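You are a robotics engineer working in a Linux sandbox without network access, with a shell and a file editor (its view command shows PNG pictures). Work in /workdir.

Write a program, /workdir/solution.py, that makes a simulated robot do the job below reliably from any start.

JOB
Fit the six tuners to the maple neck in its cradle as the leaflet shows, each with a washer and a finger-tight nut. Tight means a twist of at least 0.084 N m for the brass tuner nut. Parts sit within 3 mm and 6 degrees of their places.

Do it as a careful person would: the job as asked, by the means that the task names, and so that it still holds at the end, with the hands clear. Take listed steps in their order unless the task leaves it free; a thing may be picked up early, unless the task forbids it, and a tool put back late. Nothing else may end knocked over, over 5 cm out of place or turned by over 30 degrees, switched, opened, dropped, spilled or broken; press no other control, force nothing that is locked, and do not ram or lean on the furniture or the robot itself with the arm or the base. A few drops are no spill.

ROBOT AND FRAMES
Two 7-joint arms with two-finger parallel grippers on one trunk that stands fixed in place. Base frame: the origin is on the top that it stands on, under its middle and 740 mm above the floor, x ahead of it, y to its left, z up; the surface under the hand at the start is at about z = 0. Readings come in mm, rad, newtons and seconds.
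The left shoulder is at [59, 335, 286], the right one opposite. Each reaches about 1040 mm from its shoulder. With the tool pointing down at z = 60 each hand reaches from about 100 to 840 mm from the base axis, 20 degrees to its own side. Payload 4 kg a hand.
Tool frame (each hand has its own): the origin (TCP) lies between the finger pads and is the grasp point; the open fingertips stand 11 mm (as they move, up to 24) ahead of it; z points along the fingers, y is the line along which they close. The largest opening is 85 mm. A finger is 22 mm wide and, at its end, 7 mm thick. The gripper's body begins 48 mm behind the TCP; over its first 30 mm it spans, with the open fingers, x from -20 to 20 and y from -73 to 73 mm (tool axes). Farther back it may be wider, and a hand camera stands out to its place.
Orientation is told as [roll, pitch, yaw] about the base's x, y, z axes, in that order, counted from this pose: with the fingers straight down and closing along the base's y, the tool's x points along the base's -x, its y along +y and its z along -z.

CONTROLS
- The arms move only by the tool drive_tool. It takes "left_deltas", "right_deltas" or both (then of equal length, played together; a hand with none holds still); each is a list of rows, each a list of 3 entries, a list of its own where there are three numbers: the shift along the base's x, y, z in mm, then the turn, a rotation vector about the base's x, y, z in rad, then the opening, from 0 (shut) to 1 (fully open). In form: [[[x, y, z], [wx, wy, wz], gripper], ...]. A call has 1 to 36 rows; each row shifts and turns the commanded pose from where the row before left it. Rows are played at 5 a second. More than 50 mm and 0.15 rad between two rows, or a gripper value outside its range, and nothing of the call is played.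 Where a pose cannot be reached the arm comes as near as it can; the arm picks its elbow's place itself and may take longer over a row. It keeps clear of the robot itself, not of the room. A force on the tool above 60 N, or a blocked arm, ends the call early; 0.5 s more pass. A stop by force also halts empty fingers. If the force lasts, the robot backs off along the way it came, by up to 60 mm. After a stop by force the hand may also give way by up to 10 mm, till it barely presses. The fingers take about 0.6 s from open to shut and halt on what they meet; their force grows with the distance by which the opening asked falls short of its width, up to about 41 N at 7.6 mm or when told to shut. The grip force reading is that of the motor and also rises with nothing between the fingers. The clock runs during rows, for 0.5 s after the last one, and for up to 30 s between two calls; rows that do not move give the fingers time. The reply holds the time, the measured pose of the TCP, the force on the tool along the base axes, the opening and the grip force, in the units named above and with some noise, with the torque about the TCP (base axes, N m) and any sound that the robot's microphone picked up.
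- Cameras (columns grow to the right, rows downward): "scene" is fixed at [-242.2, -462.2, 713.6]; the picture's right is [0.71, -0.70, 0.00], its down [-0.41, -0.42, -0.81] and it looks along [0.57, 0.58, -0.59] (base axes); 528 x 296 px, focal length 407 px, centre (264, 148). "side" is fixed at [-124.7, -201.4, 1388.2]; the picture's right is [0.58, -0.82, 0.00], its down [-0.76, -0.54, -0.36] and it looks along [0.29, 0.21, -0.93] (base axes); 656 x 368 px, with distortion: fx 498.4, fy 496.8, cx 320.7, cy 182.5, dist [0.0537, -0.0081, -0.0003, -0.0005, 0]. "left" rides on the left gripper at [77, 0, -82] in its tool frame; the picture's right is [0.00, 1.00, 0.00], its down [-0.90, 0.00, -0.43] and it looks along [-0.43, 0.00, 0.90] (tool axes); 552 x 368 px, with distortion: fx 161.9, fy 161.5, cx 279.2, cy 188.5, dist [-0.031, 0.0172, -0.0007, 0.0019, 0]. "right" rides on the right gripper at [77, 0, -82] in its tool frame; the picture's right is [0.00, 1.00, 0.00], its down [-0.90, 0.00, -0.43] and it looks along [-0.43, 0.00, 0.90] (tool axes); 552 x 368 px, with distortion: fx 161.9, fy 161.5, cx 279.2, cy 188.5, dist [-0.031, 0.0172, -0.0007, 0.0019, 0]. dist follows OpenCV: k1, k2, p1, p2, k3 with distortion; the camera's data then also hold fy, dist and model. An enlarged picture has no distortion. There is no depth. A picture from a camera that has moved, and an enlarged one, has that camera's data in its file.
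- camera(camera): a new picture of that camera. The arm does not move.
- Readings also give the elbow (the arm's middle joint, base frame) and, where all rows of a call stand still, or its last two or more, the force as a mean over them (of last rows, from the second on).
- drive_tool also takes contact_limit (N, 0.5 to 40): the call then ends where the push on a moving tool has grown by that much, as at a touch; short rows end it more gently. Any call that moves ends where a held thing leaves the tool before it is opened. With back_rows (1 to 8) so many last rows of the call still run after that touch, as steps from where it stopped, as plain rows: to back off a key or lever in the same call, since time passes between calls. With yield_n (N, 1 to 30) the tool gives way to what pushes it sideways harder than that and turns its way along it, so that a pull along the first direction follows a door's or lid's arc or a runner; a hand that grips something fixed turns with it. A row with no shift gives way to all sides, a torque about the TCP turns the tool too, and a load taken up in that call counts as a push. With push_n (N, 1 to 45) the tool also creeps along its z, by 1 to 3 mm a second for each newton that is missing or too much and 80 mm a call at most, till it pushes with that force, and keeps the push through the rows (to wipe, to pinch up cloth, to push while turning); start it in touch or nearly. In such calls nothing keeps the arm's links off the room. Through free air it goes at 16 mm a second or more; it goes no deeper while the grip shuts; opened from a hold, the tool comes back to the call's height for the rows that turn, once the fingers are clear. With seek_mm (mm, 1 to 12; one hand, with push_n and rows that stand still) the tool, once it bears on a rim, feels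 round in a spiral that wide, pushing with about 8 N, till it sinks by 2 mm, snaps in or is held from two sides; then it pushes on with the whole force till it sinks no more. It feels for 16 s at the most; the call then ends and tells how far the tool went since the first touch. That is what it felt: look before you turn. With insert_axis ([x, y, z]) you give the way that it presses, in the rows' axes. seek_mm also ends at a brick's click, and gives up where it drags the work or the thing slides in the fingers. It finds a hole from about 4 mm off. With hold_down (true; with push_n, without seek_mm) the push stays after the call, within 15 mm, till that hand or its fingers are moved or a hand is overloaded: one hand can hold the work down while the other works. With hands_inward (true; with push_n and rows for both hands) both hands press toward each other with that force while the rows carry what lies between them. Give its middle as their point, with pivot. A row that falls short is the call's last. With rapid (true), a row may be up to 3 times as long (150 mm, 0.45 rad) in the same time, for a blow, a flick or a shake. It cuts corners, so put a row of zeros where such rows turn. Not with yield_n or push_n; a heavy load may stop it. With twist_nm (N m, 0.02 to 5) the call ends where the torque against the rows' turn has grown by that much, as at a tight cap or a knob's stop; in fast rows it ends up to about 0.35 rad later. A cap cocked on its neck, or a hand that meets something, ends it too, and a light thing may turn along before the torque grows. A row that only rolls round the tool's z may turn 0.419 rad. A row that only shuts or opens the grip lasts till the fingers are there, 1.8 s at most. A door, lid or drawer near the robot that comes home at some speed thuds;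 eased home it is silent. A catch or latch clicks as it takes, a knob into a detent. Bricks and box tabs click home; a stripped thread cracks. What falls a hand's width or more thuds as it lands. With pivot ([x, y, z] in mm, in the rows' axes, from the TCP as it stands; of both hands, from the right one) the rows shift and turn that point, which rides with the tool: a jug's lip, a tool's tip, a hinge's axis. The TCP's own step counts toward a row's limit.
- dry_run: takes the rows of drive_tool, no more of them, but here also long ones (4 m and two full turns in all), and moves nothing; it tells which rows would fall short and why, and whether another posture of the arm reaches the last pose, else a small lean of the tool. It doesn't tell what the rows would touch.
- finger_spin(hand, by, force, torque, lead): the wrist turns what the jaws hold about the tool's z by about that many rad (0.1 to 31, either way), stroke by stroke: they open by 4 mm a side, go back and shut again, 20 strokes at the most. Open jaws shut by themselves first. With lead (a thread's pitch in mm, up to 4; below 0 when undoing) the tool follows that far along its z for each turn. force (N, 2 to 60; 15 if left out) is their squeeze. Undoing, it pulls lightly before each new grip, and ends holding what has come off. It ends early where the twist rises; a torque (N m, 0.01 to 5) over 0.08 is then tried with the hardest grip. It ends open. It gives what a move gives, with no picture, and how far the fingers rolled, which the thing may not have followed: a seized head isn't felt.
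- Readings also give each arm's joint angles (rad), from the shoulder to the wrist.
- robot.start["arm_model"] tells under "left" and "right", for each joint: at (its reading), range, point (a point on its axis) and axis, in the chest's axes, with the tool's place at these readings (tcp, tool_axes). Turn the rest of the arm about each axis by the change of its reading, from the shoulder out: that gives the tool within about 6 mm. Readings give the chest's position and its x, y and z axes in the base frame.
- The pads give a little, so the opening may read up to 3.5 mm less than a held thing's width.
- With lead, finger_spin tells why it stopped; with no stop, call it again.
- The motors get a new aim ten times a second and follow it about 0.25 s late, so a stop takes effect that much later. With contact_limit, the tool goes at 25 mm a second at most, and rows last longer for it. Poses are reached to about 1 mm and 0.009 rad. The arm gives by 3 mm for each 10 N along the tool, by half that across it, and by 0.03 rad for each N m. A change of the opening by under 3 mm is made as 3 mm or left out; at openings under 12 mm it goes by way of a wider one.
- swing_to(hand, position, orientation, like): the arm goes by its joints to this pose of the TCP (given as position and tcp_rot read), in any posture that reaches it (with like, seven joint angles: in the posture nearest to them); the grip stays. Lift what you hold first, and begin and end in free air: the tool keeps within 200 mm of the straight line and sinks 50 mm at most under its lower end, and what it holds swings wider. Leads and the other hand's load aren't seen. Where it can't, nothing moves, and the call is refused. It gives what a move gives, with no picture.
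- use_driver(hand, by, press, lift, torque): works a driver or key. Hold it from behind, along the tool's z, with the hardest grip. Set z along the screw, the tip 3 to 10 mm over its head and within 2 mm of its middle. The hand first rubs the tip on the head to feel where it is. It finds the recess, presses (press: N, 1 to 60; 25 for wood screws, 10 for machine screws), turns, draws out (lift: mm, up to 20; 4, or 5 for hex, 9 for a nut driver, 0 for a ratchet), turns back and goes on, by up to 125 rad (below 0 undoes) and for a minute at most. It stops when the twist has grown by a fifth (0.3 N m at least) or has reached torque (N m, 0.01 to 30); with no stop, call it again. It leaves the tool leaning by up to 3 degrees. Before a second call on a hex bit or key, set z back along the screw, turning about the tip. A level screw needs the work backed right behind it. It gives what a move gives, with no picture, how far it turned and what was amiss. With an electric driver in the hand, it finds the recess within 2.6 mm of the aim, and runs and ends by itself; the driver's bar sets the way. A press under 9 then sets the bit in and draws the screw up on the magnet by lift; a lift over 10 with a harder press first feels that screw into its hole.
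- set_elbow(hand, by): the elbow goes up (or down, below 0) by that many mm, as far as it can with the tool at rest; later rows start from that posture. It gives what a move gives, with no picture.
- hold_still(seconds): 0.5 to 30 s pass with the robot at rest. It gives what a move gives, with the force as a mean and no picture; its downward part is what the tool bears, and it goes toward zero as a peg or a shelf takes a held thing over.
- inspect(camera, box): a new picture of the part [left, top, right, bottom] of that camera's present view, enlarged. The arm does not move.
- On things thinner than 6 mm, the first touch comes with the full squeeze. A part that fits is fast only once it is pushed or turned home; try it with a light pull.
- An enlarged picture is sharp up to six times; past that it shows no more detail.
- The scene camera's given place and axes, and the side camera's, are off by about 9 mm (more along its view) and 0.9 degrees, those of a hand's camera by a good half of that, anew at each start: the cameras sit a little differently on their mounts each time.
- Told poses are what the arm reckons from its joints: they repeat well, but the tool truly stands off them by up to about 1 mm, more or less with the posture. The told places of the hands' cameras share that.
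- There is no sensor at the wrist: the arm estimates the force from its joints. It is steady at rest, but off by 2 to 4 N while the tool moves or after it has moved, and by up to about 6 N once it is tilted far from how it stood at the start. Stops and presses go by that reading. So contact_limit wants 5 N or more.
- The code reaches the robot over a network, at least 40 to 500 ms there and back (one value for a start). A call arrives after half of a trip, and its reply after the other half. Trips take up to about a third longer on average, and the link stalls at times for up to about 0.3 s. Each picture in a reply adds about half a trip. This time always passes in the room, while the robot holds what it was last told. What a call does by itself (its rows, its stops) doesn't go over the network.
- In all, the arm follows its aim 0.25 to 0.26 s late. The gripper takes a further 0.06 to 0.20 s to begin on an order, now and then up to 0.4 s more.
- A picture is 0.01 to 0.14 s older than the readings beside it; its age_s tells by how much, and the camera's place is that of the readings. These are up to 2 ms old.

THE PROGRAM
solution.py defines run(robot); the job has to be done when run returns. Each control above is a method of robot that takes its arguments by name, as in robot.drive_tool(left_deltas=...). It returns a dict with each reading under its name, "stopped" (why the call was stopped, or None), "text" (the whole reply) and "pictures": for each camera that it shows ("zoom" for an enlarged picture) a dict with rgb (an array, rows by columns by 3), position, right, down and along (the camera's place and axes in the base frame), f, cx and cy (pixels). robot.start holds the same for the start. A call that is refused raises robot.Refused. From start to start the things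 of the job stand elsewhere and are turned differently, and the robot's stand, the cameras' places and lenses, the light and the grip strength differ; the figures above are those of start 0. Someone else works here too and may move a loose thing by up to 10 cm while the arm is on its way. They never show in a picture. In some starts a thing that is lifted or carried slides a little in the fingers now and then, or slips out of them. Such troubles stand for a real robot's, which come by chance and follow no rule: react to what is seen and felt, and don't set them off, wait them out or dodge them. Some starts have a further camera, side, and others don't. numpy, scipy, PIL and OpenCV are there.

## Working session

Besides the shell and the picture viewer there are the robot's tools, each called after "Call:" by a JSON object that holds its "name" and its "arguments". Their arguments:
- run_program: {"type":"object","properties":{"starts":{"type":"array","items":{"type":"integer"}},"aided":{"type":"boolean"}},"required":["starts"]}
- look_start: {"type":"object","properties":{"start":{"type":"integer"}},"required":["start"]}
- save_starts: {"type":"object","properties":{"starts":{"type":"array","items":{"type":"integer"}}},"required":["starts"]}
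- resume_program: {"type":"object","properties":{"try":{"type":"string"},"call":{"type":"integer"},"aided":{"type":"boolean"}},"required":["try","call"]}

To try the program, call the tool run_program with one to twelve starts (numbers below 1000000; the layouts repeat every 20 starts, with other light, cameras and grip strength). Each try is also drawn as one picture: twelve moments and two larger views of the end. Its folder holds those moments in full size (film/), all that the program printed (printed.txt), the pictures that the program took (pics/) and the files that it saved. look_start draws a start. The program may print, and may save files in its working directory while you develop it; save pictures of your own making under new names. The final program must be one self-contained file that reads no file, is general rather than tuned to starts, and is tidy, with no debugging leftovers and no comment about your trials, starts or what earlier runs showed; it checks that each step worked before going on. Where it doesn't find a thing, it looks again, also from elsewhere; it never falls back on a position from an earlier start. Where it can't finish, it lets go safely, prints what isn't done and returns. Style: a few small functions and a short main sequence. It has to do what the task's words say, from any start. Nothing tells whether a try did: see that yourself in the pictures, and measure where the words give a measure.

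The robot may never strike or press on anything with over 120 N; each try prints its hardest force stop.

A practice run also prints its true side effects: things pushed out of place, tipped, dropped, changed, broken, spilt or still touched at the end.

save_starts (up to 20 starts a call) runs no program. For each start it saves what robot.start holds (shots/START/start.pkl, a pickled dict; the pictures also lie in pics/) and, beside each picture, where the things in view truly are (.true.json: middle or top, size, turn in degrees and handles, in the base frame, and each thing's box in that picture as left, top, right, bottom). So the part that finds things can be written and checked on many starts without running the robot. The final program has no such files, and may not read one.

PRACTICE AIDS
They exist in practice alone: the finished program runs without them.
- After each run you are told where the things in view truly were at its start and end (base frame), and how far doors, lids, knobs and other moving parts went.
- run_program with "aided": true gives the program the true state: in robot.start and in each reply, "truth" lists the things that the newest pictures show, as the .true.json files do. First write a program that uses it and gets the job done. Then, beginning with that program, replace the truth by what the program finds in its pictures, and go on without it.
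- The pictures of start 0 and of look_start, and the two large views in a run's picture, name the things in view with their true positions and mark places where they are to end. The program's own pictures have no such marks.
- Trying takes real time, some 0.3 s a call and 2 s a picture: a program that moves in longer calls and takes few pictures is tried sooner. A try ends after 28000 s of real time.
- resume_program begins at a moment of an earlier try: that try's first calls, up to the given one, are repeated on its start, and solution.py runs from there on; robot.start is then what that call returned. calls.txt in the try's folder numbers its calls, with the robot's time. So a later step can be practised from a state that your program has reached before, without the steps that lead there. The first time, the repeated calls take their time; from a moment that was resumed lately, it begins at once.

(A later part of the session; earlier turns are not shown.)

View /workdir/view/a.png

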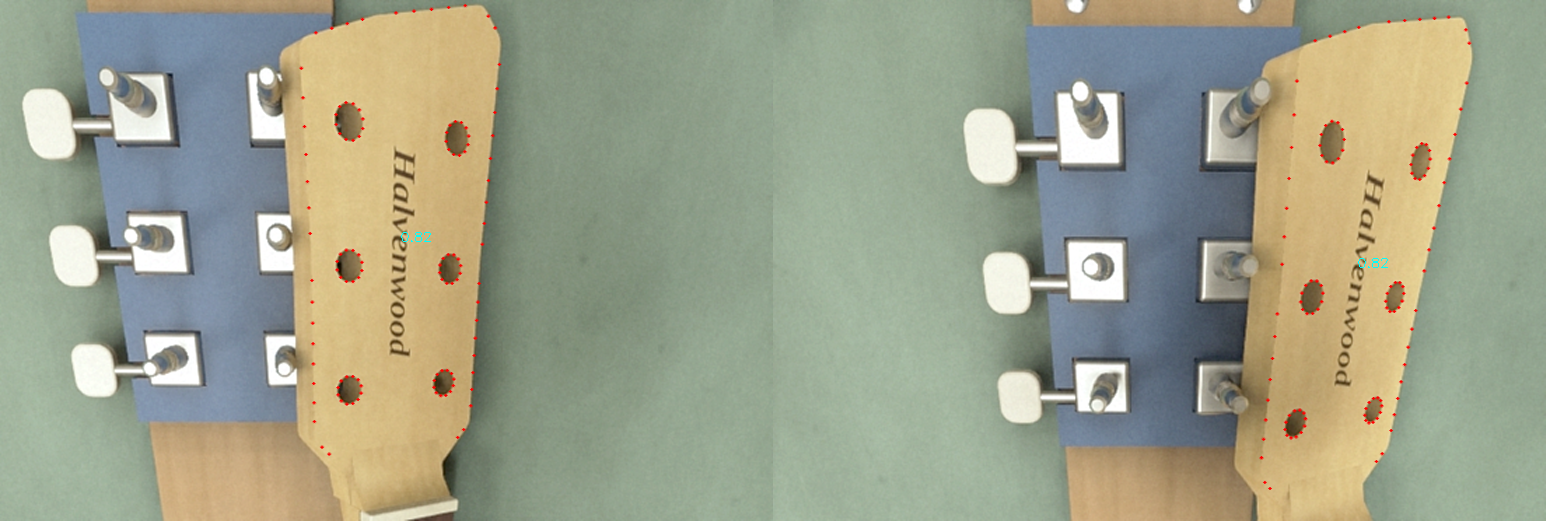

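```bash
cd /workdir; ls; wc -l src/*; cat src/a_head.py src/b_shapes.py
```

```text
dev
pics
runs
shots
solution.py
src
src_028
src_034
src_039
src_043
src_044
start0
view
   60 src/a_head.py
  186 src/b_shapes.py
  128 src/c_vision.py
  267 src/d_arm.py
  173 src/e_bench.py
  136 src/f_find.py
  252 src/g_tuners.py
  169 src/h_neck.py
  149 src/i_rings.py
  223 src/j_strays.py
  116 src/k_tighten.py
   26 src/m_main.py
 1885 total
"""Fits six tuners to a guitar neck: tuners into the nest, neck over the posts, washers, nuts.

Lengths are in mm, angles in rad, and poses are 4 x 4 matrices in the base frame. Things are found
by laying the edges of their shapes over the pictures of the hand cameras.
"""
import itertools
from collections import namedtuple
from contextlib import suppress
from functools import partial

import cv2
import numpy as np
from numpy.linalg import inv, norm
from scipy import fft, ndimage
from scipy.sparse.csgraph import dijkstra
from scipy.spatial import KDTree
from scipy.spatial.transform import Rotation

DEG = np.pi / 180
UP = np.array([0., 0., 1.])


class Trouble(Exception):
    """A step did not work out."""


# ---------------------------------------------------------------- poses

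def pose(x=0., y=0., z=0., yaw=0., pitch=0., roll=0.):
    matrix = np.eye(4)
    matrix[:3, :3] = Rotation.from_euler('xyz', [roll, pitch, yaw]).as_matrix()
    matrix[:3, 3] = x, y, z
    return matrix


def place(frame, points):
    return np.asarray(points, float) @ frame[:3, :3].T + frame[:3, 3]


def moved(frame, by):
    return pose(*by) @ frame


def yaw_of(frame):
    return np.arctan2(-frame[0, 1], frame[1, 1])


def turn_between(a, b):
    return Rotation.from_matrix(b[:3, :3] @ a[:3, :3].T).as_rotvec()


def lean(frame):
    """The angle between a pose's z axis and the vertical."""
    return np.arccos(np.clip(frame[2, 2], -1, 1))


def apart(a, b):
    """Distance between two poses, seen from above."""
    return norm(a[:2, 3] - b[:2, 3])


# ---------------------------------------------------------------- shapes
# A shape takes the eye's place in its own frame and gives its edges: pairs of close points.

def line(*corners, step=2.5):
    edges = []
    for a, b in zip(np.array(corners[:-1], float), np.array(corners[1:], float)):
        count = max(1, round(norm(b - a) / step))
        at = a + np.outer((np.arange(count) + 1) / (count + 1), b - a)
        edges.append(np.stack([at, at + .1 * (b - a) / norm(b - a)], 1))
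    return np.concatenate(edges)


def flat(corners, z, step=2.5):
    return line(*[(x, y, z) for x, y in corners], step=step)


def ring(x, y, z, radius, count=16, stretch=1., squareness=2.):
    angle = (np.arange(count)[:, None] + [.5, .51]) * 2 * np.pi / count
    cos, sin = np.cos(angle), np.sin(angle)
    radius = radius / (abs(cos) ** squareness + abs(sin) ** squareness) ** (1 / squareness)
    return np.stack([x + radius * cos, y + stretch * radius * sin, z + 0 * angle], -1)


def rod(a, b, radius, eye):
    side = np.cross(np.subtract(b, a), eye - a)
    side *= radius / norm(side)
    return np.concatenate([line(a + side, b + side), line(a - side, b - side)])


def slab(x, y, low, high, radius, bevel=0., stretch=1., squareness=2.):
    """Points on a rounded, upright solid."""
    layers = (low, radius - bevel), (low + bevel, radius), (high - bevel, radius), (high, radius - bevel)
    return np.concatenate([ring(x, y, z, size, 48, stretch, squareness)[:, 0] for z, size in layers])


def silhouette(points, eye, step=2.5):
    """The outline of a convex solid."""
    ahead = points.mean(0) - eye
    seen = (points - eye) @ np.linalg.svd(ahead[None])[2][1:].T / ((points - eye) @ ahead)[:, None]
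    hull = cv2.convexHull(np.float32(1e5 * seen), returnPoints=False).ravel()
    corners = points[np.r_[hull, hull[0]]]
    run = np.r_[0, np.cumsum(norm(np.diff(corners, axis=0), axis=1))]
    at = np.arange(step / 2, run[-1], step)[:, None] + [0, .1]
    return np.stack([np.interp(at, run, column) for column in corners.T], -1)


def both_sides(edges, axis):
    return np.concatenate([edges, edges * np.where(np.arange(3) == axis, -1, 1)])


def finger_shape(eye):
    """The open fingers and the palm, in the tool frame."""
    side = [(10.93, y, z) for y, z in ((44.3, 0), (44.3, -27.03), (49.54, -27.03), (49.54, 7.23), (44.3, 7.23))]
    return both_sides(np.concatenate([
        line(*side[:2], step=4), line(*side[1:3], step=1.3), line(*side[2:4], step=3), line(*side[3:], step=1.7),
        line((7.6, 55.77, -16), (7.6, 55.77, -26)),
        line((-10.93, 42.85, 4), (-10.93, 42.85, -26), step=3),
        line((6, 42.85, 10.4), (-6, 42.85, 10.4), step=3),
        line((10.15, 8, -49.17), (10.15, 14.5, -49.17), step=1.1)]), 1)


def nest_shape(eye):
    """The top of the blue nest; the origin is at its middle."""
    corners = [(0, -67.5), (43, -67.5)]
    for y in (-42, 0, 42):
        corners += [(43, y - 7.9), (35.5, y - 7.9), (35.5, y - 11), (12.5, y - 11), (12.5, y + 11),
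                    (35.5, y + 11), (35.5, y - 1.1), (43, y - 1.1)]
    return both_sides(flat(corners + [(43, 69.5), (0, 69.5)], 0, 5), 0)


TREBLE, BASS = 1, -1  # the side of the post that the shaft lies on
SEATS = {(side, row): pose(-22 * side, 1.5 + 42 * row, -6, np.pi * (side == TREBLE))
         for side in (TREBLE, BASS) for row in (-1, 0, 1)}  # the tuners' poses in the nest
KEY = slab(35.2, 6, 3.1, 7.9, 8.83, .8, 1.205, 3.1)
HOUSING = slab(2, 1.5, 0, 11, 10.8, 1.3, .972, 20)
LID = flat([(12.2, -8.9), (12.2, 11.9), (-7.4, 11.9), (-7.4, -8.9), (12.2, -8.9)], 11, 3.5)
KNOB = slab(0, 0, 42.6, 44.7, 3, 1)
MIDDLE = 16, 0, 15


def tuner_body(side):
    """Key, shaft and housing; the origin is under the post and x points to the key."""
    def shape(eye):
        eye = eye * [1, side, 1]
        return np.concatenate([silhouette(KEY, eye), silhouette(HOUSING, eye, 6), LID,
                               rod((15, 6, 5.6), (26, 6, 5.6), 2.25, eye)]) * [1, side, 1]
    return shape


def post_shape(eye):
    return np.concatenate([silhouette(KNOB, eye, 1.7), ring(0, 0, 44.7, 2, 8), rod((0, 0, 26), (0, 0, 33), 4, eye)])


def tuner_shape(side):
    def shape(eye):
        return np.concatenate([tuner_body(side)(eye), post_shape(eye), rod((0, 0, 13), (0, 0, 21), 4.5, eye)])
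    return shape


def box_faces(low, high, bevel):
    """The middle, the normal and the rim of each face of a box."""
    middle, half = np.add(low, high) / 2, np.subtract(high, low) / 2
    for normal in np.r_[np.eye(3), -np.eye(3)]:
        at, u, v = middle + normal * half, np.roll(normal, 1) * (half - bevel), np.roll(normal, 2) * (half - bevel)
        yield at, normal, line(at + u + v, at + u - v, at - u - v, at - u + v, at + u + v, step=3)


def is_behind(points, eye, low, high):
    ends = (np.array([low, high])[:, None] - points) / (eye - points + 1e-9)
    return np.maximum(ends.min(0).max(1), 0) < ends.max(0).min(1)


PARTS = np.array([  # boxes round a tuner's housing, key, shaft and post
    [(-8.8, -9, 0), (12.8, 12, 11)], [(26.4, -4.6, 3.1), (44, 16.6, 7.9)],
    [(12.8, 3.8, 3.3), (26.4, 8.2, 7.8)], [(-4, -4, 11), (4, 4, 44.7)]])
FACES = list(box_faces(*PARTS[0], .9))
RODS = [((13, 6, 5.6), (26, 6, 5.6), 1.7), ((0, 0, 11), (0, 0, 22), 4.2),
        ((0, 0, 23), (0, 0, 33), 3.7), ((0, 0, 34), (0, 0, 42), 2.4)]


def fallen_shape(side):
    """A tuner from any side. Faces that are seen at a slant mirror the mat, so they are left out."""
    def shape(eye):
        eye = eye * [1, side, 1]
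        edges = np.concatenate(
            [silhouette(KEY, eye, 2), silhouette(KNOB, eye)]
            + [rim for at, normal, rim in FACES if (eye - at) @ normal > .35 * norm(eye - at)]
            + [rod(a, b, radius, eye) for a, b, radius in RODS if abs(np.sign(np.subtract(b, a)) @ eye) < .93 * norm(eye)])
        hidden = np.any([is_behind(edges[:, 0], eye, low + 2, high - 2) for low, high in PARTS[:2]], 0)
        return edges[~hidden] * [1, side, 1]
    return shape


HOLES = [(x, y) for y in (-42, 0, 42) for x in (-22, 22)]
HEAD = (28, -68), (37, -59), (36.7, 2), (39, 73), (29, 81), (-12, 71), (-39, 61), (-36.7, 2), (-37, -59), (-28, -68)


def outline_shape(eye):
    """The rim of the headstock's face; the origin is amid the holes and y points to the tip."""
    return flat(HEAD, 0, 8)


def head_shape(eye):
    return np.concatenate([outline_shape(eye)] + [ring(x, y, 0, 5.1, 12) for x, y in HOLES])


def posts_shape(eye):
    """The headstock with the posts through it."""
    feet = [np.array([x, y, -25.]) for x, y in HOLES]
    return np.concatenate([outline_shape(eye)] + [post_shape(eye - foot) + foot for foot in feet])


def neck_shape(eye):
    sides = both_sides(line((21.5, -92, 14), (27.5, -537, 14), step=10), 0)
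    dots = [ring(0, y, 14, 3, 8) for y in (-175.5, -234.5, -287, -334)]
    return np.concatenate([head_shape(eye), sides] + dots)


WASHER = slab(0, 0, -1.6, 0, 8)  # the origin is on the top face, as for the nut
NUT = np.array([(7.5 * np.cos(a), 7.5 * np.sin(a), z) for z in (0, -6) for a in np.arange(7) * 60 * DEG])


def washer_shape(eye):
    return np.concatenate([silhouette(WASHER, eye, 1.8), ring(0, 0, 0, 4.35)])


def nut_shape(eye):
    return np.concatenate([silhouette(NUT, eye, 2.5), line(*NUT[:7]), ring(0, 0, 0, 4.35)])


def standing_nut_shape(eye):
    """A nut that stands on a flat; the origin is on the upper flat and x runs along the bore."""
    corners = (NUT[:, [2, 0, 1]] + (3, 0, -6.5)) * (1.15, 1, 1)
    return np.concatenate([silhouette(corners, eye, 1.5)] + [line(*corners[[i, i + 7]], step=1) for i in (1, 2)])


def corner_shape(spread, span):
    """Two edges that run from the origin to either side of x, spread apart by that angle each."""
    return lambda eye: both_sides(line(*np.outer(span, (np.cos(spread), np.sin(spread), 0)), step=span[1] / 30), 1)


def rack_shape(eye):
    """The six washers and six nuts on their pegs; the origin is amid them."""
    pegs = itertools.product(((-21, 0, 8), (21, 4.4, 6.9)), range(-100, 101, 40))
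    return np.concatenate([ring(x, y, z, radius, 10) for (x, z, rim), y in pegs for radius in (rim, 4.35)])
```

```bash
cd /workdir; cat src/c_vision.py src/d_arm.py
```

```text
# ---------------------------------------------------------------- seeing

FAINT = .05  # an edge this steep, in log brightness per pixel, counts half
Sighting = namedtuple('Sighting', 'score pose shape')


def score_of(sighting):
    return sighting.score


def camera_pose(picture):
    matrix = pose(*picture['position'])
    axes = np.column_stack([picture['right'], picture['down'], picture['along']])
    matrix[:3, :3] = Rotation.from_matrix(axes).as_matrix()
    return matrix


class View:
    """An undistorted picture with the pose of its camera."""

    def __init__(self, picture, camera):
        self.camera = camera
        self.focal, self.centre = picture['f'], np.array([picture['cx'], picture['cy']]) - .5
        self.image = np.log(picture['rgb'].astype(np.float32) + 20)
        self.free = np.pad(np.ones(np.subtract(self.image.shape[:2], 6), np.uint8), 3)

    def hide(self, frame, *spans):
        """Leaves out what lies behind a box."""
        corners = self.pixels(frame, list(itertools.product(*spans))).astype(np.int32)
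        cv2.fillConvexPoly(self.free, cv2.convexHull(corners), 0)

    def eye(self, frame):
        return place(inv(frame), self.camera[:3, 3])

    def pixels(self, frame, points):
        ahead = place(inv(self.camera) @ frame, points)
        return self.centre + self.focal * ahead[..., :2] / np.maximum(ahead[..., 2:], 1)

    def shows(self, pixels):
        cells = np.clip(pixels, 0, np.subtract(self.free.shape[::-1], 1)).astype(int)
        return self.free[cells[..., 1], cells[..., 0]] > 0

    def colours(self, pixels):
        return cv2.remap(self.image, pixels.astype(np.float32), None, cv2.INTER_LINEAR,
                         borderMode=cv2.BORDER_REPLICATE)


def edge_field(view, frame, ticks):
    """Edges on the frame's xy plane, as complex numbers of twice their normal's angle."""
    fine = np.add.outer(ticks, np.array([-.25, .25]) * (ticks[1] - ticks[0])).ravel()
    pixels = view.pixels(frame, np.stack(np.meshgrid(fine, fine, 0.), -1)[:, :, 0])
    image = cv2.resize(view.colours(pixels), (len(ticks),) * 2, interpolation=cv2.INTER_AREA)
    slope = (cv2.Sobel(image, -1, 1, 0) + 1j * cv2.Sobel(image, -1, 0, 1)) / 8
    field = (slope ** 2).sum(2) * view.shows(pixels[::2, ::2])
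    return ndimage.gaussian_filter(field / (abs(field) + FAINT ** 2), .7).astype(np.complex64)


def search(view, guesses, frame, reach, count=1):
    """Slides each guess (shape, pose) over the frame's xy plane; gives the best matches."""
    eye, outlines = view.eye(frame), []
    grain = max(.7, min(1.3, reach / 25))
    for shape, guess in guesses:
        edges = place(inv(frame) @ guess, shape(view.eye(guess)))
        outlines.append((eye + (edges - eye) * eye[2] / (eye[2] - edges[..., 2:]))[..., :2])
    size = fft.next_fast_len(2 * int((reach + max(abs(o).max() for o in outlines)) / grain) + 4)
    ticks = (np.arange(size) - size // 2) * grain
    field = fft.fft2(edge_field(view, frame, ticks))
    best, winner = np.zeros((size, size)), np.zeros((size, size), int)
    for index, outline in enumerate(outlines):
        stamp = np.zeros((size, size), np.complex64)
        cells = np.round(outline[:, 0] / grain).astype(int)
        normal = (outline[:, 1] - outline[:, 0]) @ [1j, -1]
        np.add.at(stamp, (cells[:, 1], cells[:, 0]), (normal / abs(normal)) ** 2 / len(cells))
        score = fft.ifft2(field * fft.fft2(stamp).conj()).real
        winner[score > best] = index
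        best = np.maximum(best, score)
    best[np.hypot(*np.meshgrid(ticks, ticks)) > reach] = 0
    rows, columns = np.nonzero((best == ndimage.maximum_filter(best, int(12 / grain))) & (best > 0))
    found = []
    for i in np.argsort(-best[rows, columns])[:count]:
        shape, guess = guesses[winner[rows[i], columns[i]]]
        shift = frame[:3, :2] @ ticks[[columns[i], rows[i]]]
        found.append(Sighting(best[rows[i], columns[i]], moved(guess, shift), shape))
    return found


def nearby_edges(view, pixels, blur):
    """For each edge of a shape: its normal, the way to the picture's edge and how clear that is."""
    along = pixels[:, 1] - pixels[:, 0]
    along /= norm(along, axis=1, keepdims=True) + 1e-9
    normal = along[:, ::-1] * [-1, 1]
    steps = np.arange(-np.ceil(3 * blur) - 1, np.ceil(3 * blur) + 1.1, .5)
    across = pixels[:, :1] + normal[:, None] * steps[:, None]
    profiles = np.array([view.colours(across + k * along[:, None]) for k in (-1.5, 0, 1.5)])
    slope = ((profiles[:, :, 2:] - profiles[:, :, :-2]).mean(0) ** 2).sum(2)
    askew = ((profiles[2] - profiles[0])[:, 2:-2] ** 2).sum(2)
    peak = (slope[:, 1:-1] >= slope[:, :-2]) & (slope[:, 1:-1] > slope[:, 2:])
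    strength = slope[:, 1:-1] / (slope[:, 1:-1] + askew / 4 + FAINT ** 2)
    weight = peak * strength ** 2 * np.exp(-.5 * (steps[2:-2] / blur) ** 2)
    offset = weight @ steps[2:-2] / (weight.sum(1) + 1e-9)
    return normal, offset, weight.max(1) * view.shows(pixels[:, 0])


def clarity(view, shape, frame):
    """How well a picture shows a shape that is roughly at a pose."""
    return nearby_edges(view, view.pixels(frame, shape(view.eye(frame))), 3)[2].mean()


def fit(views, shape, start, spread, slack=1.5):
    """Refines a pose in one or more pictures; spread tells how far x, y, z, yaw, pitch and roll may be off."""
    change, probes = np.zeros(6), np.diag([.1, .1, .1, .001, .001, .001])
    for coarseness in np.r_[np.linspace(1, 0, 8), 0, 0, 0]:
        frame, matrix, vector, scores = start @ pose(*change), np.eye(6), np.zeros(6), []
        for view in views:
            edges = shape(view.eye(frame))
            scale = view.focal / norm(view.eye(frame) - edges[:, 0].mean(0))
            blur = max(1, .2 * scale) ** (1 - coarseness) * max(1, slack * scale) ** coarseness
            pixels = view.pixels(frame, edges)
            normal, offset, weight = nearby_edges(view, pixels, blur)
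            shifts = [view.pixels(start @ pose(*change + p), edges[:, 0]) - pixels[:, 0] for p in probes]
            slopes = (np.array(shifts) * normal).sum(2).T / probes.diagonal()
            weighted = (slopes * spread).T * weight / blur ** 2
            matrix += weighted @ (slopes * spread)
            vector += weighted @ (offset + slopes @ change)
            scores.append(weight.sum() / max(view.shows(pixels[:, 0]).sum(), .6 * len(weight)))
        change = spread * np.linalg.solve(matrix, vector)
    return Sighting(np.mean(scores), start @ pose(*change), shape)

# ---------------------------------------------------------------- the arms

FULL = 85.      # widest opening
WRIST = 310.    # the wrist joint lies this far behind the TCP
UPPER_ARM, FOREARM = 421., 315.
CRUISE = 112.   # a TCP this high clears everything on the mat
FLIP = pose(pitch=np.pi)
HEADINGS = np.arange(24) * 15 * DEG
FINGER = (0, 0), (7, 0), (0, 9), (14, 11), (0, 20), (14, 24), (0, 36), (28, 42)  # outward and back from the tip
HULL = np.array([  # balls round the hand: x, y, z, radius
    (0, 30, -45, 22), (0, -30, -45, 22), (0, 0, -90, 45), (84, 0, -92, 32),
    (35, 0, -165, 55), (0, 0, -230, 50), (0, 0, -300, 55)], float)


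def fingertips(width):
    """How far the fingertips lie ahead of the TCP."""
    return np.sqrt(56.5 ** 2 - (width / 2 - 5.5) ** 2) - 32.5


def tool(tip, heading, tilt=0., width=11.):
    """The pose with the fingertips at tip. The camera looks along heading; tilt leans the wrist that way."""
    return pose(*tip, heading, tilt) @ FLIP @ pose(z=-fingertips(width))


def tilt_of(frame):
    return np.arcsin(frame[2, 0])


def straight(a, b, stride=40.):
    shift, turn = b[:3, 3] - a[:3, 3], turn_between(a, b)
    count = int(max(norm(shift) / stride, norm(turn) / .13)) + 1
    path = []
    for share in np.arange(1, count + 1) / count:
        path.append(moved(a, share * shift))
        path[-1][:3, :3] = Rotation.from_rotvec(share * turn).as_matrix() @ a[:3, :3]
    return path


def hide_hand(view, hand, width):
    gap, tip = width / 2, fingertips(width)
    for side in (-1, 1):
        view.hide(hand, (-11.5, 11.5), (side * gap, side * (gap + 7.5)), (tip - 3, tip - 38))
        view.hide(hand, (-9, 9), (side * (gap + 1), side * (gap + 14)), (tip - 11, tip - 45))
        view.hide(hand, (-14, 14), (side * (gap + 1), side * 70), (tip - 42, -70))
    view.hide(hand, (-20, 20), (-70, 70), (-48, -70))


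class Arm:
    """One arm with its gripper and its camera."""

    def __init__(self, bench, side):
        self.bench, self.side, start = bench, side, bench.robot.start
        self.model, self.lens = start['arm_model'][side], start['pictures'][side]
        self.joints = np.add(start['chest position'], self.model['point'])
        self.shoulder = np.r_[self.joints[0, :2], self.joints[1, 2]]
        self.mount = inv(self.pose) @ camera_pose(self.lens)
        self.home, self.aim, self.opening = self.pose, self.pose, FULL
        self.outward = np.sign(self.shoulder[1])

    def reading(self, name):
        return self.bench.readings[f'{self.side}_{name}']

    @property
    def pose(self):
        return pose(*self.reading('position'), *self.reading('tcp_rot')[::-1]) @ FLIP

    @property
    def width(self):
        return self.reading('gripper_width')

    def rows(self, path):
        return [[list(b[:3, 3] - a[:3, 3]), list(turn_between(a, b)), self.opening / FULL]
                for a, b in zip([self.aim] + path, path)]

    def polar(self, frame):
        """The wrist's distance and bearing from the foot, the height, the heading off that bearing, tilt and roll."""
        x, y, _ = place(frame, (0, 0, -WRIST)) - self.shoulder
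        bearing, heading = np.arctan2(y, x), np.arctan2(-frame[1, 0], -frame[0, 0])
        return np.array([np.hypot(x, y), bearing, frame[2, 3], (heading - bearing) % (2 * np.pi),
                         tilt_of(frame), np.arctan2(frame[2, 1], -frame[2, 2])])

    def unpolar(self, distance, bearing, height, heading=np.pi, tilt=0., roll=0.):
        frame = pose(0, 0, 0, bearing + heading, tilt, roll) @ FLIP
        wrist = self.shoulder[:2] + distance * np.array([np.cos(bearing), np.sin(bearing)])
        return moved(frame, (*wrist + WRIST * frame[:2, 2], height))

    def strain(self, frame):
        """By how many mm a pose is out of reach or too near to something; 0 if it is fine."""
        distance, bearing, _, heading, *_ = self.polar(frame)
        height = place(frame, (0, 0, -WRIST))[2] - self.shoulder[2]
        reach = np.hypot(distance, height)
        folded = np.clip((reach ** 2 + FOREARM ** 2 - UPPER_ARM ** 2) / (2 * reach * FOREARM), -1, 1)
        forearm = pose(yaw=bearing, pitch=np.arccos(folded) - np.arctan2(height, distance))
        _, sideways, upward = frame[:3, 2] @ forearm[:3, :3]
        bent_back = 100 * (upward + .1 - .4 * abs(sideways))  # there the wrist would flip over
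        twisted = 100 * (abs(heading - np.pi) - 165 * DEG)
        balls = place(frame, HULL[:, :3])
        gap = min(np.minimum(self.bench.gaps(balls), balls[:, 2]) - HULL[:, 3])
        return sum(max(0, over) for over in (252 - reach, reach - 720, 170 - distance, bent_back, twisted, -gap))

    def arc(self, a, b, bulge):
        """The steps from a to b, both given as polar, that go round the arm's foot."""
        half = min(abs(b[1] - a[1]) / 2, 1.3)
        for count in itertools.count(1):
            path = []
            for share in np.linspace(0, 1, count + 1):
                at = a + share * (b - a)
                chord = at[0] * np.cos(half) / np.cos((2 * share - 1) * half)
                at[0] = max(chord, min(a[0], b[0], 260)) + bulge * np.sin(np.pi * share)
                path.append(self.unpolar(*at))
            if all(norm((v - u)[:3, 3]) < 45 and norm(turn_between(u, v)) < .14 for u, v in zip(path, path[1:])):
                return path[1:]

    def way(self, start, goal):
        """A way up, over everything and down to goal. If need be, the hand goes upright in between."""
        ways = []
        for height, bulge in itertools.product((CRUISE, 160, 220, 280), (0, 90)):
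            a, b = (self.polar(moved(end, UP * max(0, height - end[2, 3]))) for end in (start, goal))
            over = self.arc(a, b, bulge)
            if height > CRUISE and norm([a[4:], b[4:]]) > .1:
                first, last = np.r_[a[:4], 0, 0], np.r_[b[:4], 0, 0]
                upright = self.arc(a, first, 0) + self.arc(first, last, bulge) + self.arc(last, b, 0)
                over = min(over, upright, key=self.strain_along)
            ways.append((self.strain_along(over), straight(start, self.unpolar(*a)) + over + straight(over[-1], goal)))
            if ways[-1][0] == 0:
                break
        return min(ways, key=lambda way: way[0])[1]

    def strain_along(self, path):
        return sum(map(self.strain, path))

    def may_reach(self, *stops):
        return not any(self.strain(stop) or self.strain(moved(stop, UP * max(0, CRUISE - stop[2, 3])))
                       for stop in stops)

    def reaches(self, *stops, then=()):
        """Whether the hand can travel to these poses in turn; the robot is asked, too."""
        if not self.may_reach(*stops):
            return False
        self.bench.use(self)
        while not self.rehearse([self.way(a, b) for a, b in zip((self.aim, *stops), stops)] + [then]):
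            if not self.wound_up(.5):
                return False
            self.unwind()
        return True

    def rehearse(self, ways):
        path = [step for way in ways for step in way[::-(len(way) * len(ways) // 34 + 1)][::-1]]
        with suppress(Trouble):
            reply = self.bench.call('dry_run', **{f'{self.side}_deltas': self.rows(path)})
            return not any('short' in name for name in reply)
        return False

    def travel(self, goal):
        """Goes up, over everything and down to goal; straight there if that is nearly overhead."""
        if self.miss(moved(goal, UP * (self.aim - goal)[2, 3])) > 6:
            above = moved(goal, UP * max(0, CRUISE - goal[2, 3]))
            self.drive(self.way(self.aim, above))
            if self.wound_up() or self.miss(above) > 6:
                self.unwind()
                self.drive(self.way(self.aim, above))
            if self.miss(above) > 12:
                raise Trouble(f'the {self.side} hand did not get to its place')
        if self.miss(goal) > 1.4:
            self.move(goal)

    def wound_up(self, limit=2.):
        """Whether the shoulder is near its end, or the upper arm or forearm is rolled past limit."""
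        return (np.abs(self.reading('joint angles')[:5:2]) > (2.5, limit, limit)).any()

    def pose_at(self, angles):
        """Where the tool is at these joint angles."""
        frame = np.eye(4)
        for point, axis, turn in zip(self.joints, self.model['axis'], angles - self.model['at']):
            spin = pose(*point)
            spin[:3, :3] = Rotation.from_rotvec(np.multiply(axis, turn)).as_matrix()
            frame = frame @ spin @ pose(*-point)
        return frame @ self.home

    def swing(self, angles):
        goal = self.pose_at(angles)
        self.bench.readings = self.bench.call(
            'swing_to', hand=self.side, position=list(goal[:3, 3]), like=list(angles),
            orientation=list(Rotation.from_matrix((goal @ FLIP)[:3, :3]).as_euler('xyz')))
        self.aim = self.pose
        print('   ', self.reading('joint angles'), self.miss(goal))  #D

    def unwind(self):
        """Swings to a plain posture in small steps, well out to the side where there is room for it."""
        bearing = self.outward * 80 * DEG
        plain = np.array([-bearing, .4, 0, 1.4, 0, 1.35, 0])
        for stride in (.5, .4, .3):
            print('UNWIND', self.reading('joint angles'))  #D
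            self.drive(self.way(self.aim, self.unpolar(480, bearing, 280)))
            wound = np.array(self.reading('joint angles'))
            for angles in np.linspace(wound, plain, int(abs(plain - wound).max() / stride) + 2)[1:]:
                with suppress(Trouble):
                    self.swing(angles)
            if not self.wound_up(.5):
                return
        raise Trouble(f'the {self.side} arm cannot be unwound')

    def miss(self, goal):
        """How far the hand is off a pose; 0.01 rad count as 1 mm."""
        return max(norm((goal - self.pose)[:3, 3]), 100 * norm(turn_between(self.pose, goal)))

    def move(self, goal, stride=40.):
        self.drive(straight(self.aim, goal, stride))
        self.settle(goal)

    def settle(self, goal):
        """Makes up for a small lag; a large one means that the arm was held up."""
        if self.miss(goal) > 12:
            raise Trouble(f'the {self.side} hand did not get to its place')
        if self.miss(goal) > 1.4:
            self.aim = self.pose
            self.drive(straight(self.aim, goal))

    def drive(self, path, **options):
        return self.bench.drive({self: path}, **options)

    def feel(self, goal, limit=7):
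        """Goes slowly to goal, or till it meets something; gives how far short of goal it ends."""
        self.drive(straight(self.aim, goal, 1.4), contact_limit=limit)
        return norm((self.pose - goal)[:3, 3])

    def grip(self, opening):
        self.opening = opening
        self.drive([self.aim])

    def rise(self, by):
        self.move(moved(self.aim, UP * by))

    def view(self, point, size):
        """An enlarged picture that shows size mm round point."""
        camera, lens = self.pose @ self.mount, self.lens
        ahead = place(inv(camera), point)
        frame = np.array(lens['rgb'].shape[1::-1])
        half = np.clip(lens['f'] * size / 2 / ahead[2] / frame[1], 1 / 12, 1 / 2) * frame
        middle = np.clip(lens['f'] * ahead[:2] / ahead[2] + (lens['cx'], lens['cy']), half, frame - half)
        view = View(self.picture([*middle - half, *middle + half]), camera)
        hide_hand(view, self.pose, self.width)
        return view

    def picture(self, box):
        return self.bench.call('inspect', camera=self.side, box=[int(b) for b in box])['pictures']['zoom']

    def calibrate(self):
        """Finds how the camera truly sits, from the look of the open fingers."""
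        x, y = self.lens['cx'], self.lens['cy']
        view = View(self.picture([x - 135, y - 1, x + 135, y + 179]), np.eye(4))
        to_camera = inv(self.mount)

        def shape(eye):
            return place(to_camera, finger_shape(eye))

        starts = [search(view, [(shape, pose(z=z))], pose(z=95), 14)[0] for z in range(-24, 26, 2)]
        best = max((fit([view], shape, start.pose, np.array([4, 4, 4, .012, .012, .012]), 2)
                    for start in sorted(starts, key=score_of)[-6:]), key=score_of)
        if best.score > .75:
            self.mount = self.mount @ inv(best.pose)
        return best.score > .75

    def park(self, distance=330.):
        self.travel(self.unpolar(distance, self.outward * 65 * DEG, 230))
```

```bash
cd /workdir; cat src/e_bench.py src/f_find.py
```

```text
# ---------------------------------------------------------------- the bench

COLUMN = 58.  # radius of the robot's columns, with room to spare
MAST = -40., 0., 900.  # the top of the one that carries its head
# boxes round the things, each in its own frame: lowest corner, highest corner
CRADLE = ((-43, -545, -20), (43, 89, -11.5)), ((-43, -68, -20), (43, 70, 0)), ((-43, -530, -20), (43, -468, 14))
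NECK = ((-37, -86, -40), (37, 81, 0)), ((-28, -540, -40), (28, -86, 14))
RACK = [((-37.5, -125, -22), (37.5, 125, -10))] + [
    ((x - 7, y - 7, -22), (x + 7, y + 7, 4.4)) for x in (-21, 21) for y in range(-100, 101, 40)]
NEXT_BENCH = ((-225, 440, -20), (900, 1500, 150)), ((240, 440, -20), (900, 1500, 480))  # as seen from the nest
TUNER = ((-4.5, -4.5, -14), (4.5, 4.5, 45)), ((-8, -16, -14), (44, 16, 12))


def gaps_to(boxes, points):
    if not boxes:
        return np.full(len(points), np.inf)
    frames, low, high = (np.array(column)[:, None] for column in zip(*boxes))
    within = (points - frames[..., :3, 3]) @ frames[:, 0, :3, :3]
    return norm(within - np.clip(within, low, high), axis=2).min(0)


class Bench:
    """The robot and what it has found out about the things in front of it."""

    def __init__(self, robot):
        self.robot, self.readings = robot, robot.start
        self.left, self.right = self.arms = Arm(self, 'left'), Arm(self, 'right')
        self.latest = self.left  # the arm that was last put to work
        self.nest = self.neck = self.rack = None
        self.loose, self.seated = [], {}
        self.tried = []  # poses in which a hand has gone for a part
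        self.leaflet = 420., np.inf  # where its foot is, and how far it runs to the left

    def call(self, control, **details):
        try:
            return getattr(self.robot, control)(**details)
        except self.robot.Refused as refusal:
            raise Trouble(f'the robot refused a call ({refusal})') from None

    def boxes(self):
        """What stands on the mat, as (pose, lowest corner, highest corner)."""
        things = [(tuner, TUNER) for tuner in [found.pose for found in self.loose] + list(self.seated.values())]
        if self.nest is not None:
            things += [(self.nest, CRADLE), (self.neck, NECK), (self.rack, RACK), (pose(*self.nest[:3, 3]), NEXT_BENCH)]
        return [(frame, *box) for frame, parts in things for box in parts]

    def gaps(self, points, level=-np.inf):
        """The distance from each point to the nearest thing that stands on the bench, higher than level."""
        x, y, z = np.transpose(points)
        foot, end = self.leaflet
        gaps = [foot + 160 - x, np.hypot(np.maximum(foot + .38 * z - x, 0), np.maximum(y - end, 0))]
        for top in (self.left.shoulder, self.right.shoulder, MAST):
            gaps.append(norm([x - top[0], y - top[1], np.maximum(z - top[2], 0)], axis=0) - COLUMN)
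        boxes = [(frame, low, high) for frame, low, high in self.boxes() if frame[2, 3] + high[2] > level]
        return np.min(gaps + [gaps_to(boxes, points)], 0)

    def bare_spots(self, near):
        """Bare places on the left part of the mat, the nearest first."""
        spots = place(self.nest, list(itertools.product(range(-210, 300, 30), range(-90, 301, 30), [-10])))
        spots = spots[(self.gaps(spots) > 50) & (spots[:, 0] > 0)] * [1, 1, 0]
        return sorted(spots, key=lambda spot: norm(spot - near))

    def drive(self, paths, **options):
        """Plays a path for each arm; gives the reason if that was stopped."""
        for first in range(0, len(next(iter(paths.values()))), 36):
            rows = {f'{arm.side}_deltas': arm.rows(path[first:first + 36]) for arm, path in paths.items()}
            self.readings = self.call('drive_tool', **rows, **options)
            stopped, held_up = self.readings['stopped'], False
            for arm, path in paths.items():
                arm.aim = path[first:first + 36][-1]
                if stopped or arm.miss(arm.aim) > 5:
                    arm.aim, held_up = arm.pose, True
            if stopped and 'left the tool' in stopped:
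                raise Trouble('a part slipped out of the fingers')
            if held_up:
                return stopped

    def shift(self, arms, by, stride=40., **options):
        way = straight(pose(), pose(*by), stride)
        return self.drive({arm: [step @ arm.aim for step in way] for arm in arms}, **options)

    def use(self, arm):
        """Takes the other arm out of the way."""
        for other in self.arms:
            if other is not arm and other.outward * other.polar(other.aim)[1] < 60 * DEG:
                other.park()
        self.latest = arm
        return arm


def cheapest(options, cost, works):
    """The cheapest of the options that work, or None."""
    return next(filter(works, sorted(options, key=cost)), None)


def look(arm, point, height, size, heading=None):
    """Takes a picture of point from about straight above, with the TCP at height."""
    def over(heading, tilt):
        frame = tool((0, 0, 0), heading, tilt)
        frame[2, 3] = height
        eye = (frame @ arm.mount)[:3, 3]
        return moved(frame, (*(point - eye - frame[:3, 2] * (point - eye)[2] / frame[2, 2])[:2], 0))

    def cost(frame):
        turn = abs(arm.polar(frame) - arm.polar(arm.aim))[3] if heading is None else -np.cos(yaw_of(frame) - heading)
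        return 7 * abs(tilt_of(frame)) + turn

    frame = cheapest([over(h, t * DEG) for h in HEADINGS for t in (0, -15, 15, -30, 30)], cost, arm.may_reach)
    if frame is None:
        raise Trouble('a place on the mat cannot be looked at')
    arm.bench.use(arm).travel(frame)
    return arm.view(point, size)


def is_clear(bench, hand, opening, parts=()):
    """Whether open fingers get down to a pose, not tried before, and meet neither the parts nor anything else."""
    points = place(hand, [(x, side * (opening / 2 + y), fingertips(opening) - back)
                          for x in (-11, -4, 4, 11) for side in (-1, 1) for y, back in FINGER])
    way = np.concatenate([points + UP * z for z in range(0, 36, 7)])
    room = min(points[:, 2].min(), bench.gaps(points).min(), gaps_to(parts, way).min())
    return room > .5 and all(norm((hand - old)[:3, 3]) + 25 * norm(turn_between(hand, old)) > 14 for old in bench.tried)


def plan(bench, thing, grips, goals, arms=None):
    """The arm, the grip and the goal for taking a thing to one of the goals, or None."""
    def cost(option):
        arm, grip = option
        room = bench.gaps(place(thing @ grip, [(0, -20, 14), (0, 20, 14)]), thing[2, 3]).min()
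        return 4 * lean(thing @ grip @ FLIP) + .5 * np.cos(yaw_of(grip)) + max(0, 12 - room) + (arm is bench.right)

    for arm, grip in sorted(itertools.product(arms or bench.arms, grips), key=cost):
        if arm.may_reach(thing @ grip):
            for goal in itertools.islice((goal for goal in goals if arm.may_reach(goal @ grip)), 2):
                if arm.reaches(thing @ grip, goal @ grip):
                    return arm, grip, goal


def clear_away(arm):
    """Takes a held part to just over a bare place on the mat."""
    grip = moved(arm.aim, UP * 75 - arm.aim[:3, 3])
    goals = (pose(*spot, yaw) @ grip for spot in arm.bench.bare_spots(arm.aim[:3, 3]) for yaw in HEADINGS[::6])
    for goal in itertools.islice(filter(arm.may_reach, goals), 4):
        with suppress(Trouble):
            return arm.travel(goal)


def let_go(bench):
    """Sets down what the hands hold, a small part on the bare mat, and raises them."""
    holders = [arm for arm in bench.arms if arm.opening == 0 and arm.width > 2]
    for arm in holders:
        if arm.width < 30:
            clear_away(arm)
    with suppress(Trouble):
        if holders:
            bench.shift(holders, UP * (15 - min(arm.aim[2, 3] for arm in holders)), 3, contact_limit=8)
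    for arm in bench.arms:
        arm.opening = min(max(arm.opening, arm.width + 12), FULL)
    bench.drive({arm: [arm.aim] for arm in bench.arms})
    for arm in bench.arms:
        arm.drive(straight(arm.aim, moved(arm.aim, UP * max(0, CRUISE - arm.aim[2, 3]))))


def succeeds(step, bench, *details):
    """Tries a step; if there is trouble, it says so and frees the hands."""
    try:
        step(bench, *details)
        return True
    except Trouble as trouble:
        print(f'Setback: {trouble}.')
        print('#', bench.robot.n, bench.readings['t'])  #D
        let_go(bench)
        return False

# ---------------------------------------------------------------- finding things

ON_MAT = np.array([3, 3, 0, .1, 0, 0])  # how far a fit may go from its start
NEARLY = np.array([2, 2, 1, .005, 0, 0])
UPRIGHT = np.array([2, 2, .2, .1, .003, .003])
FREELY = np.array([3, 3, 3, .1, .1, .1])
LOOSELY = np.array([3, 3, 3, .15, .15, .15])
BODIES = {tuner_body(side): side for side in (TREBLE, BASS)}
TUNERS = {side: tuner_shape(side) for side in (TREBLE, BASS)}
FALLEN = {side: fallen_shape(side) for side in (TREBLE, BASS)}
SIDES = {shape: side for shapes in (TUNERS, FALLEN) for side, shape in shapes.items()}
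CELLS = [np.array([x, y, 7.]) for x in range(-20, 600, 130) for y in range(-130, 1000, 130)]
CORNERS = list(itertools.product((-70, 70), (-70, 70), [0]))  # of a cell
LOOKS = None, 2., 4.  # the headings from which to look: the handiest, then others


def turned(frame, degrees):
    """The frame, turned about the vertical by each of these angles."""
    return [pose(*frame[:3, 3], angle * DEG) @ moved(frame, -frame[:3, 3]) for angle in degrees]


def find(view, shape, guesses, reach=9., spread=NEARLY, others=()):
    """The best match for a shape within reach of the guessed poses; other pictures may help to refine it."""
    level = pose(*place(guesses[0], shape(view.eye(guesses[0]))[:, 0]).mean(0))
    found = search(view, [(shape, guess) for guess in guesses], level, reach)
    return fit([view, *others], shape, found[0].pose, spread) if found else Sighting(0, guesses[0], shape)


def find_tuners(view, point, reach, count=1):
    """Upright tuners within reach of point."""
    level = pose(*point[:2], 7)
    guesses = [(body, guess @ pose(-18, 0, -7)) for body in BODIES for guess in turned(level, range(0, 360, 6))]
    found = [fit([view], TUNERS[BODIES[match.shape]], match.pose, ON_MAT)
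             for match in search(view, guesses, level, reach, count) if match.score > .33]
    return sorted(found, key=score_of, reverse=True)


def sweep(arm, start, heading):
    """Looks the mat over, outward from start; yields each cell with a picture of it."""
    cells = [cell for cell in CELLS if 70 < norm((cell - arm.shoulder)[:2]) < 720]
    while cells:
        first = min(cells, key=lambda cell: norm(cell[:2] - start[:2]))
        near = [cell for cell in cells if norm(cell - first) < 200]
        shown = [first]
        with suppress(Trouble):
            view = look(arm, (first + 2 * np.mean(near, 0)) / 3, 275, 400, heading)
            shown += [cell for cell in cells if cell is not first and view.shows(view.pixels(pose(*cell), CORNERS)).all()]
            yield from ((cell, view) for cell in shown)
        cells = [cell for cell in cells if not any(cell is other for other in shown)]


def better(old, new, least):
    return new if new.score > (old.score if old else least) else old


def survey(bench):
    """Finds the nest, the neck, the rack and the tuners."""
    nest = neck = rack = None
    for heading in LOOKS:
        for cell, view in sweep(bench.left, np.array([250., 0.]), heading):
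            nest = better(nest, find(view, nest_shape, turned(pose(*cell[:2], 20), range(-12, 13, 3)), 95, ON_MAT), .6)
            neck = better(neck, find(view, head_shape, turned(pose(*cell[:2], 14.5), range(-30, 31, 3)), 95, ON_MAT), .7)
            rack = better(rack, find(view, rack_shape, turned(pose(*cell[:2], 21.6), range(-14, 15)), 95, ON_MAT), .6)
            note_tuners(bench, find_tuners(view, cell, 95, 3))
        if nest and neck and rack and len(bench.loose) >= 6:
            bench.nest, bench.neck, bench.rack = nest.pose, neck.pose, rack.pose
            bench.leaflet = neck.pose[0, 3] + 58, nest.pose[1, 3] + 70
            return
    raise Trouble('the cradle, the neck, the rack or a tuner is not to be seen')


def find_again(bench, name, shape, frames, size):
    """Finds a large thing afresh near one of the frames, from high up and then from right over it."""
    bench.left.opening = FULL
    for heading in LOOKS:
        with suppress(Trouble):
            view = look(bench.left, frames[0][:3, 3], 275, 480, heading)
            rough = max((find(view, shape, turned(frame, np.arange(-42, 43, 1.5)), 125, ON_MAT) for frame in frames),
                        key=score_of)
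            view = look(bench.left, rough.pose[:3, 3], 220, size, heading)
            spread = ON_MAT if np.allclose(rough.pose[2], frames[0][2]) else 2 * FREELY
            seen = find(view, shape, turned(rough.pose, (-1, 0, 1)), 50, spread)
            print('   again %.2f %.2f' % (rough.score, seen.score), six(seen.pose))  #D
            if seen.score > .6:
                return seen.pose
    raise Trouble(f'the {name} is not to be seen')


def look_round(arm, point, size):
    """Close pictures of point, from over it and from two sides, so that heights can be told."""
    views = [look(arm, point, 110, size)]
    sides = [moved(arm.aim, arm.aim[:3, :2] @ by * [1, 1, 0]) for by in ((70, 0), (20, 65), (20, -65), (-50, 0))]
    for side in itertools.islice(filter(arm.may_reach, sides), 2):
        arm.travel(side)
        views.append(arm.view(point, size))
    return views


def hunt(bench, near, spot, size):
    """Looks for a lost part, outward from near. spot gives the matches within some reach of a point in pictures."""
    arm = bench.left
    arm.opening = FULL
    cells = [np.array([x, y, 0]) + (*near[:2], 10) for x in range(-780, 781, 130) for y in range(-780, 781, 130)]
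    cells = [cell for cell in cells if -200 < cell[0] < bench.leaflet[0] + 110 and cell[1] < bench.nest[1, 3] + 420
             and norm((cell - arm.shoulder)[:2]) < 740]
    for heading, cell in itertools.product((None, 2.), sorted(cells, key=lambda cell: norm(cell[:2] - near[:2]))):
        with suppress(Trouble):
            for rough in spot([look(arm, cell, 200, 240, heading)], cell, 95):
                point = middle_of(rough)
                close = spot(look_round(arm, point, size), point, 20)
                print('   hunt %.2f' % rough.score, six(rough.pose), *['%.2f %s' % (c.score, six(c.pose)) for c in close[:1]])  #D
                if close:
                    return close[0]
    raise Trouble('a part is lost')


def middle_of(sighting):
    return place(sighting.pose, sighting.shape(np.array([50., 60., 200.]))[:, 0].mean(0))


def distinct(sightings, least, distance=25.):
    """The good sightings, best first, and of those in one place only the best."""
    best = []
    for seen in sorted(sightings, key=score_of, reverse=True):
        if seen.score > least and all(norm(middle_of(seen) - middle_of(other)) > distance for other in best):
            best.append(seen)
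    return best


def note_tuners(bench, sightings):
    for new in sightings:
        twins = [old for old in bench.loose if apart(old.pose @ pose(18), new.pose @ pose(18)) < 22]
        if new.score > max([.54] + [old.score for old in twins]):
            bench.loose = [old for old in bench.loose if not any(old is twin for twin in twins)] + [new]
```

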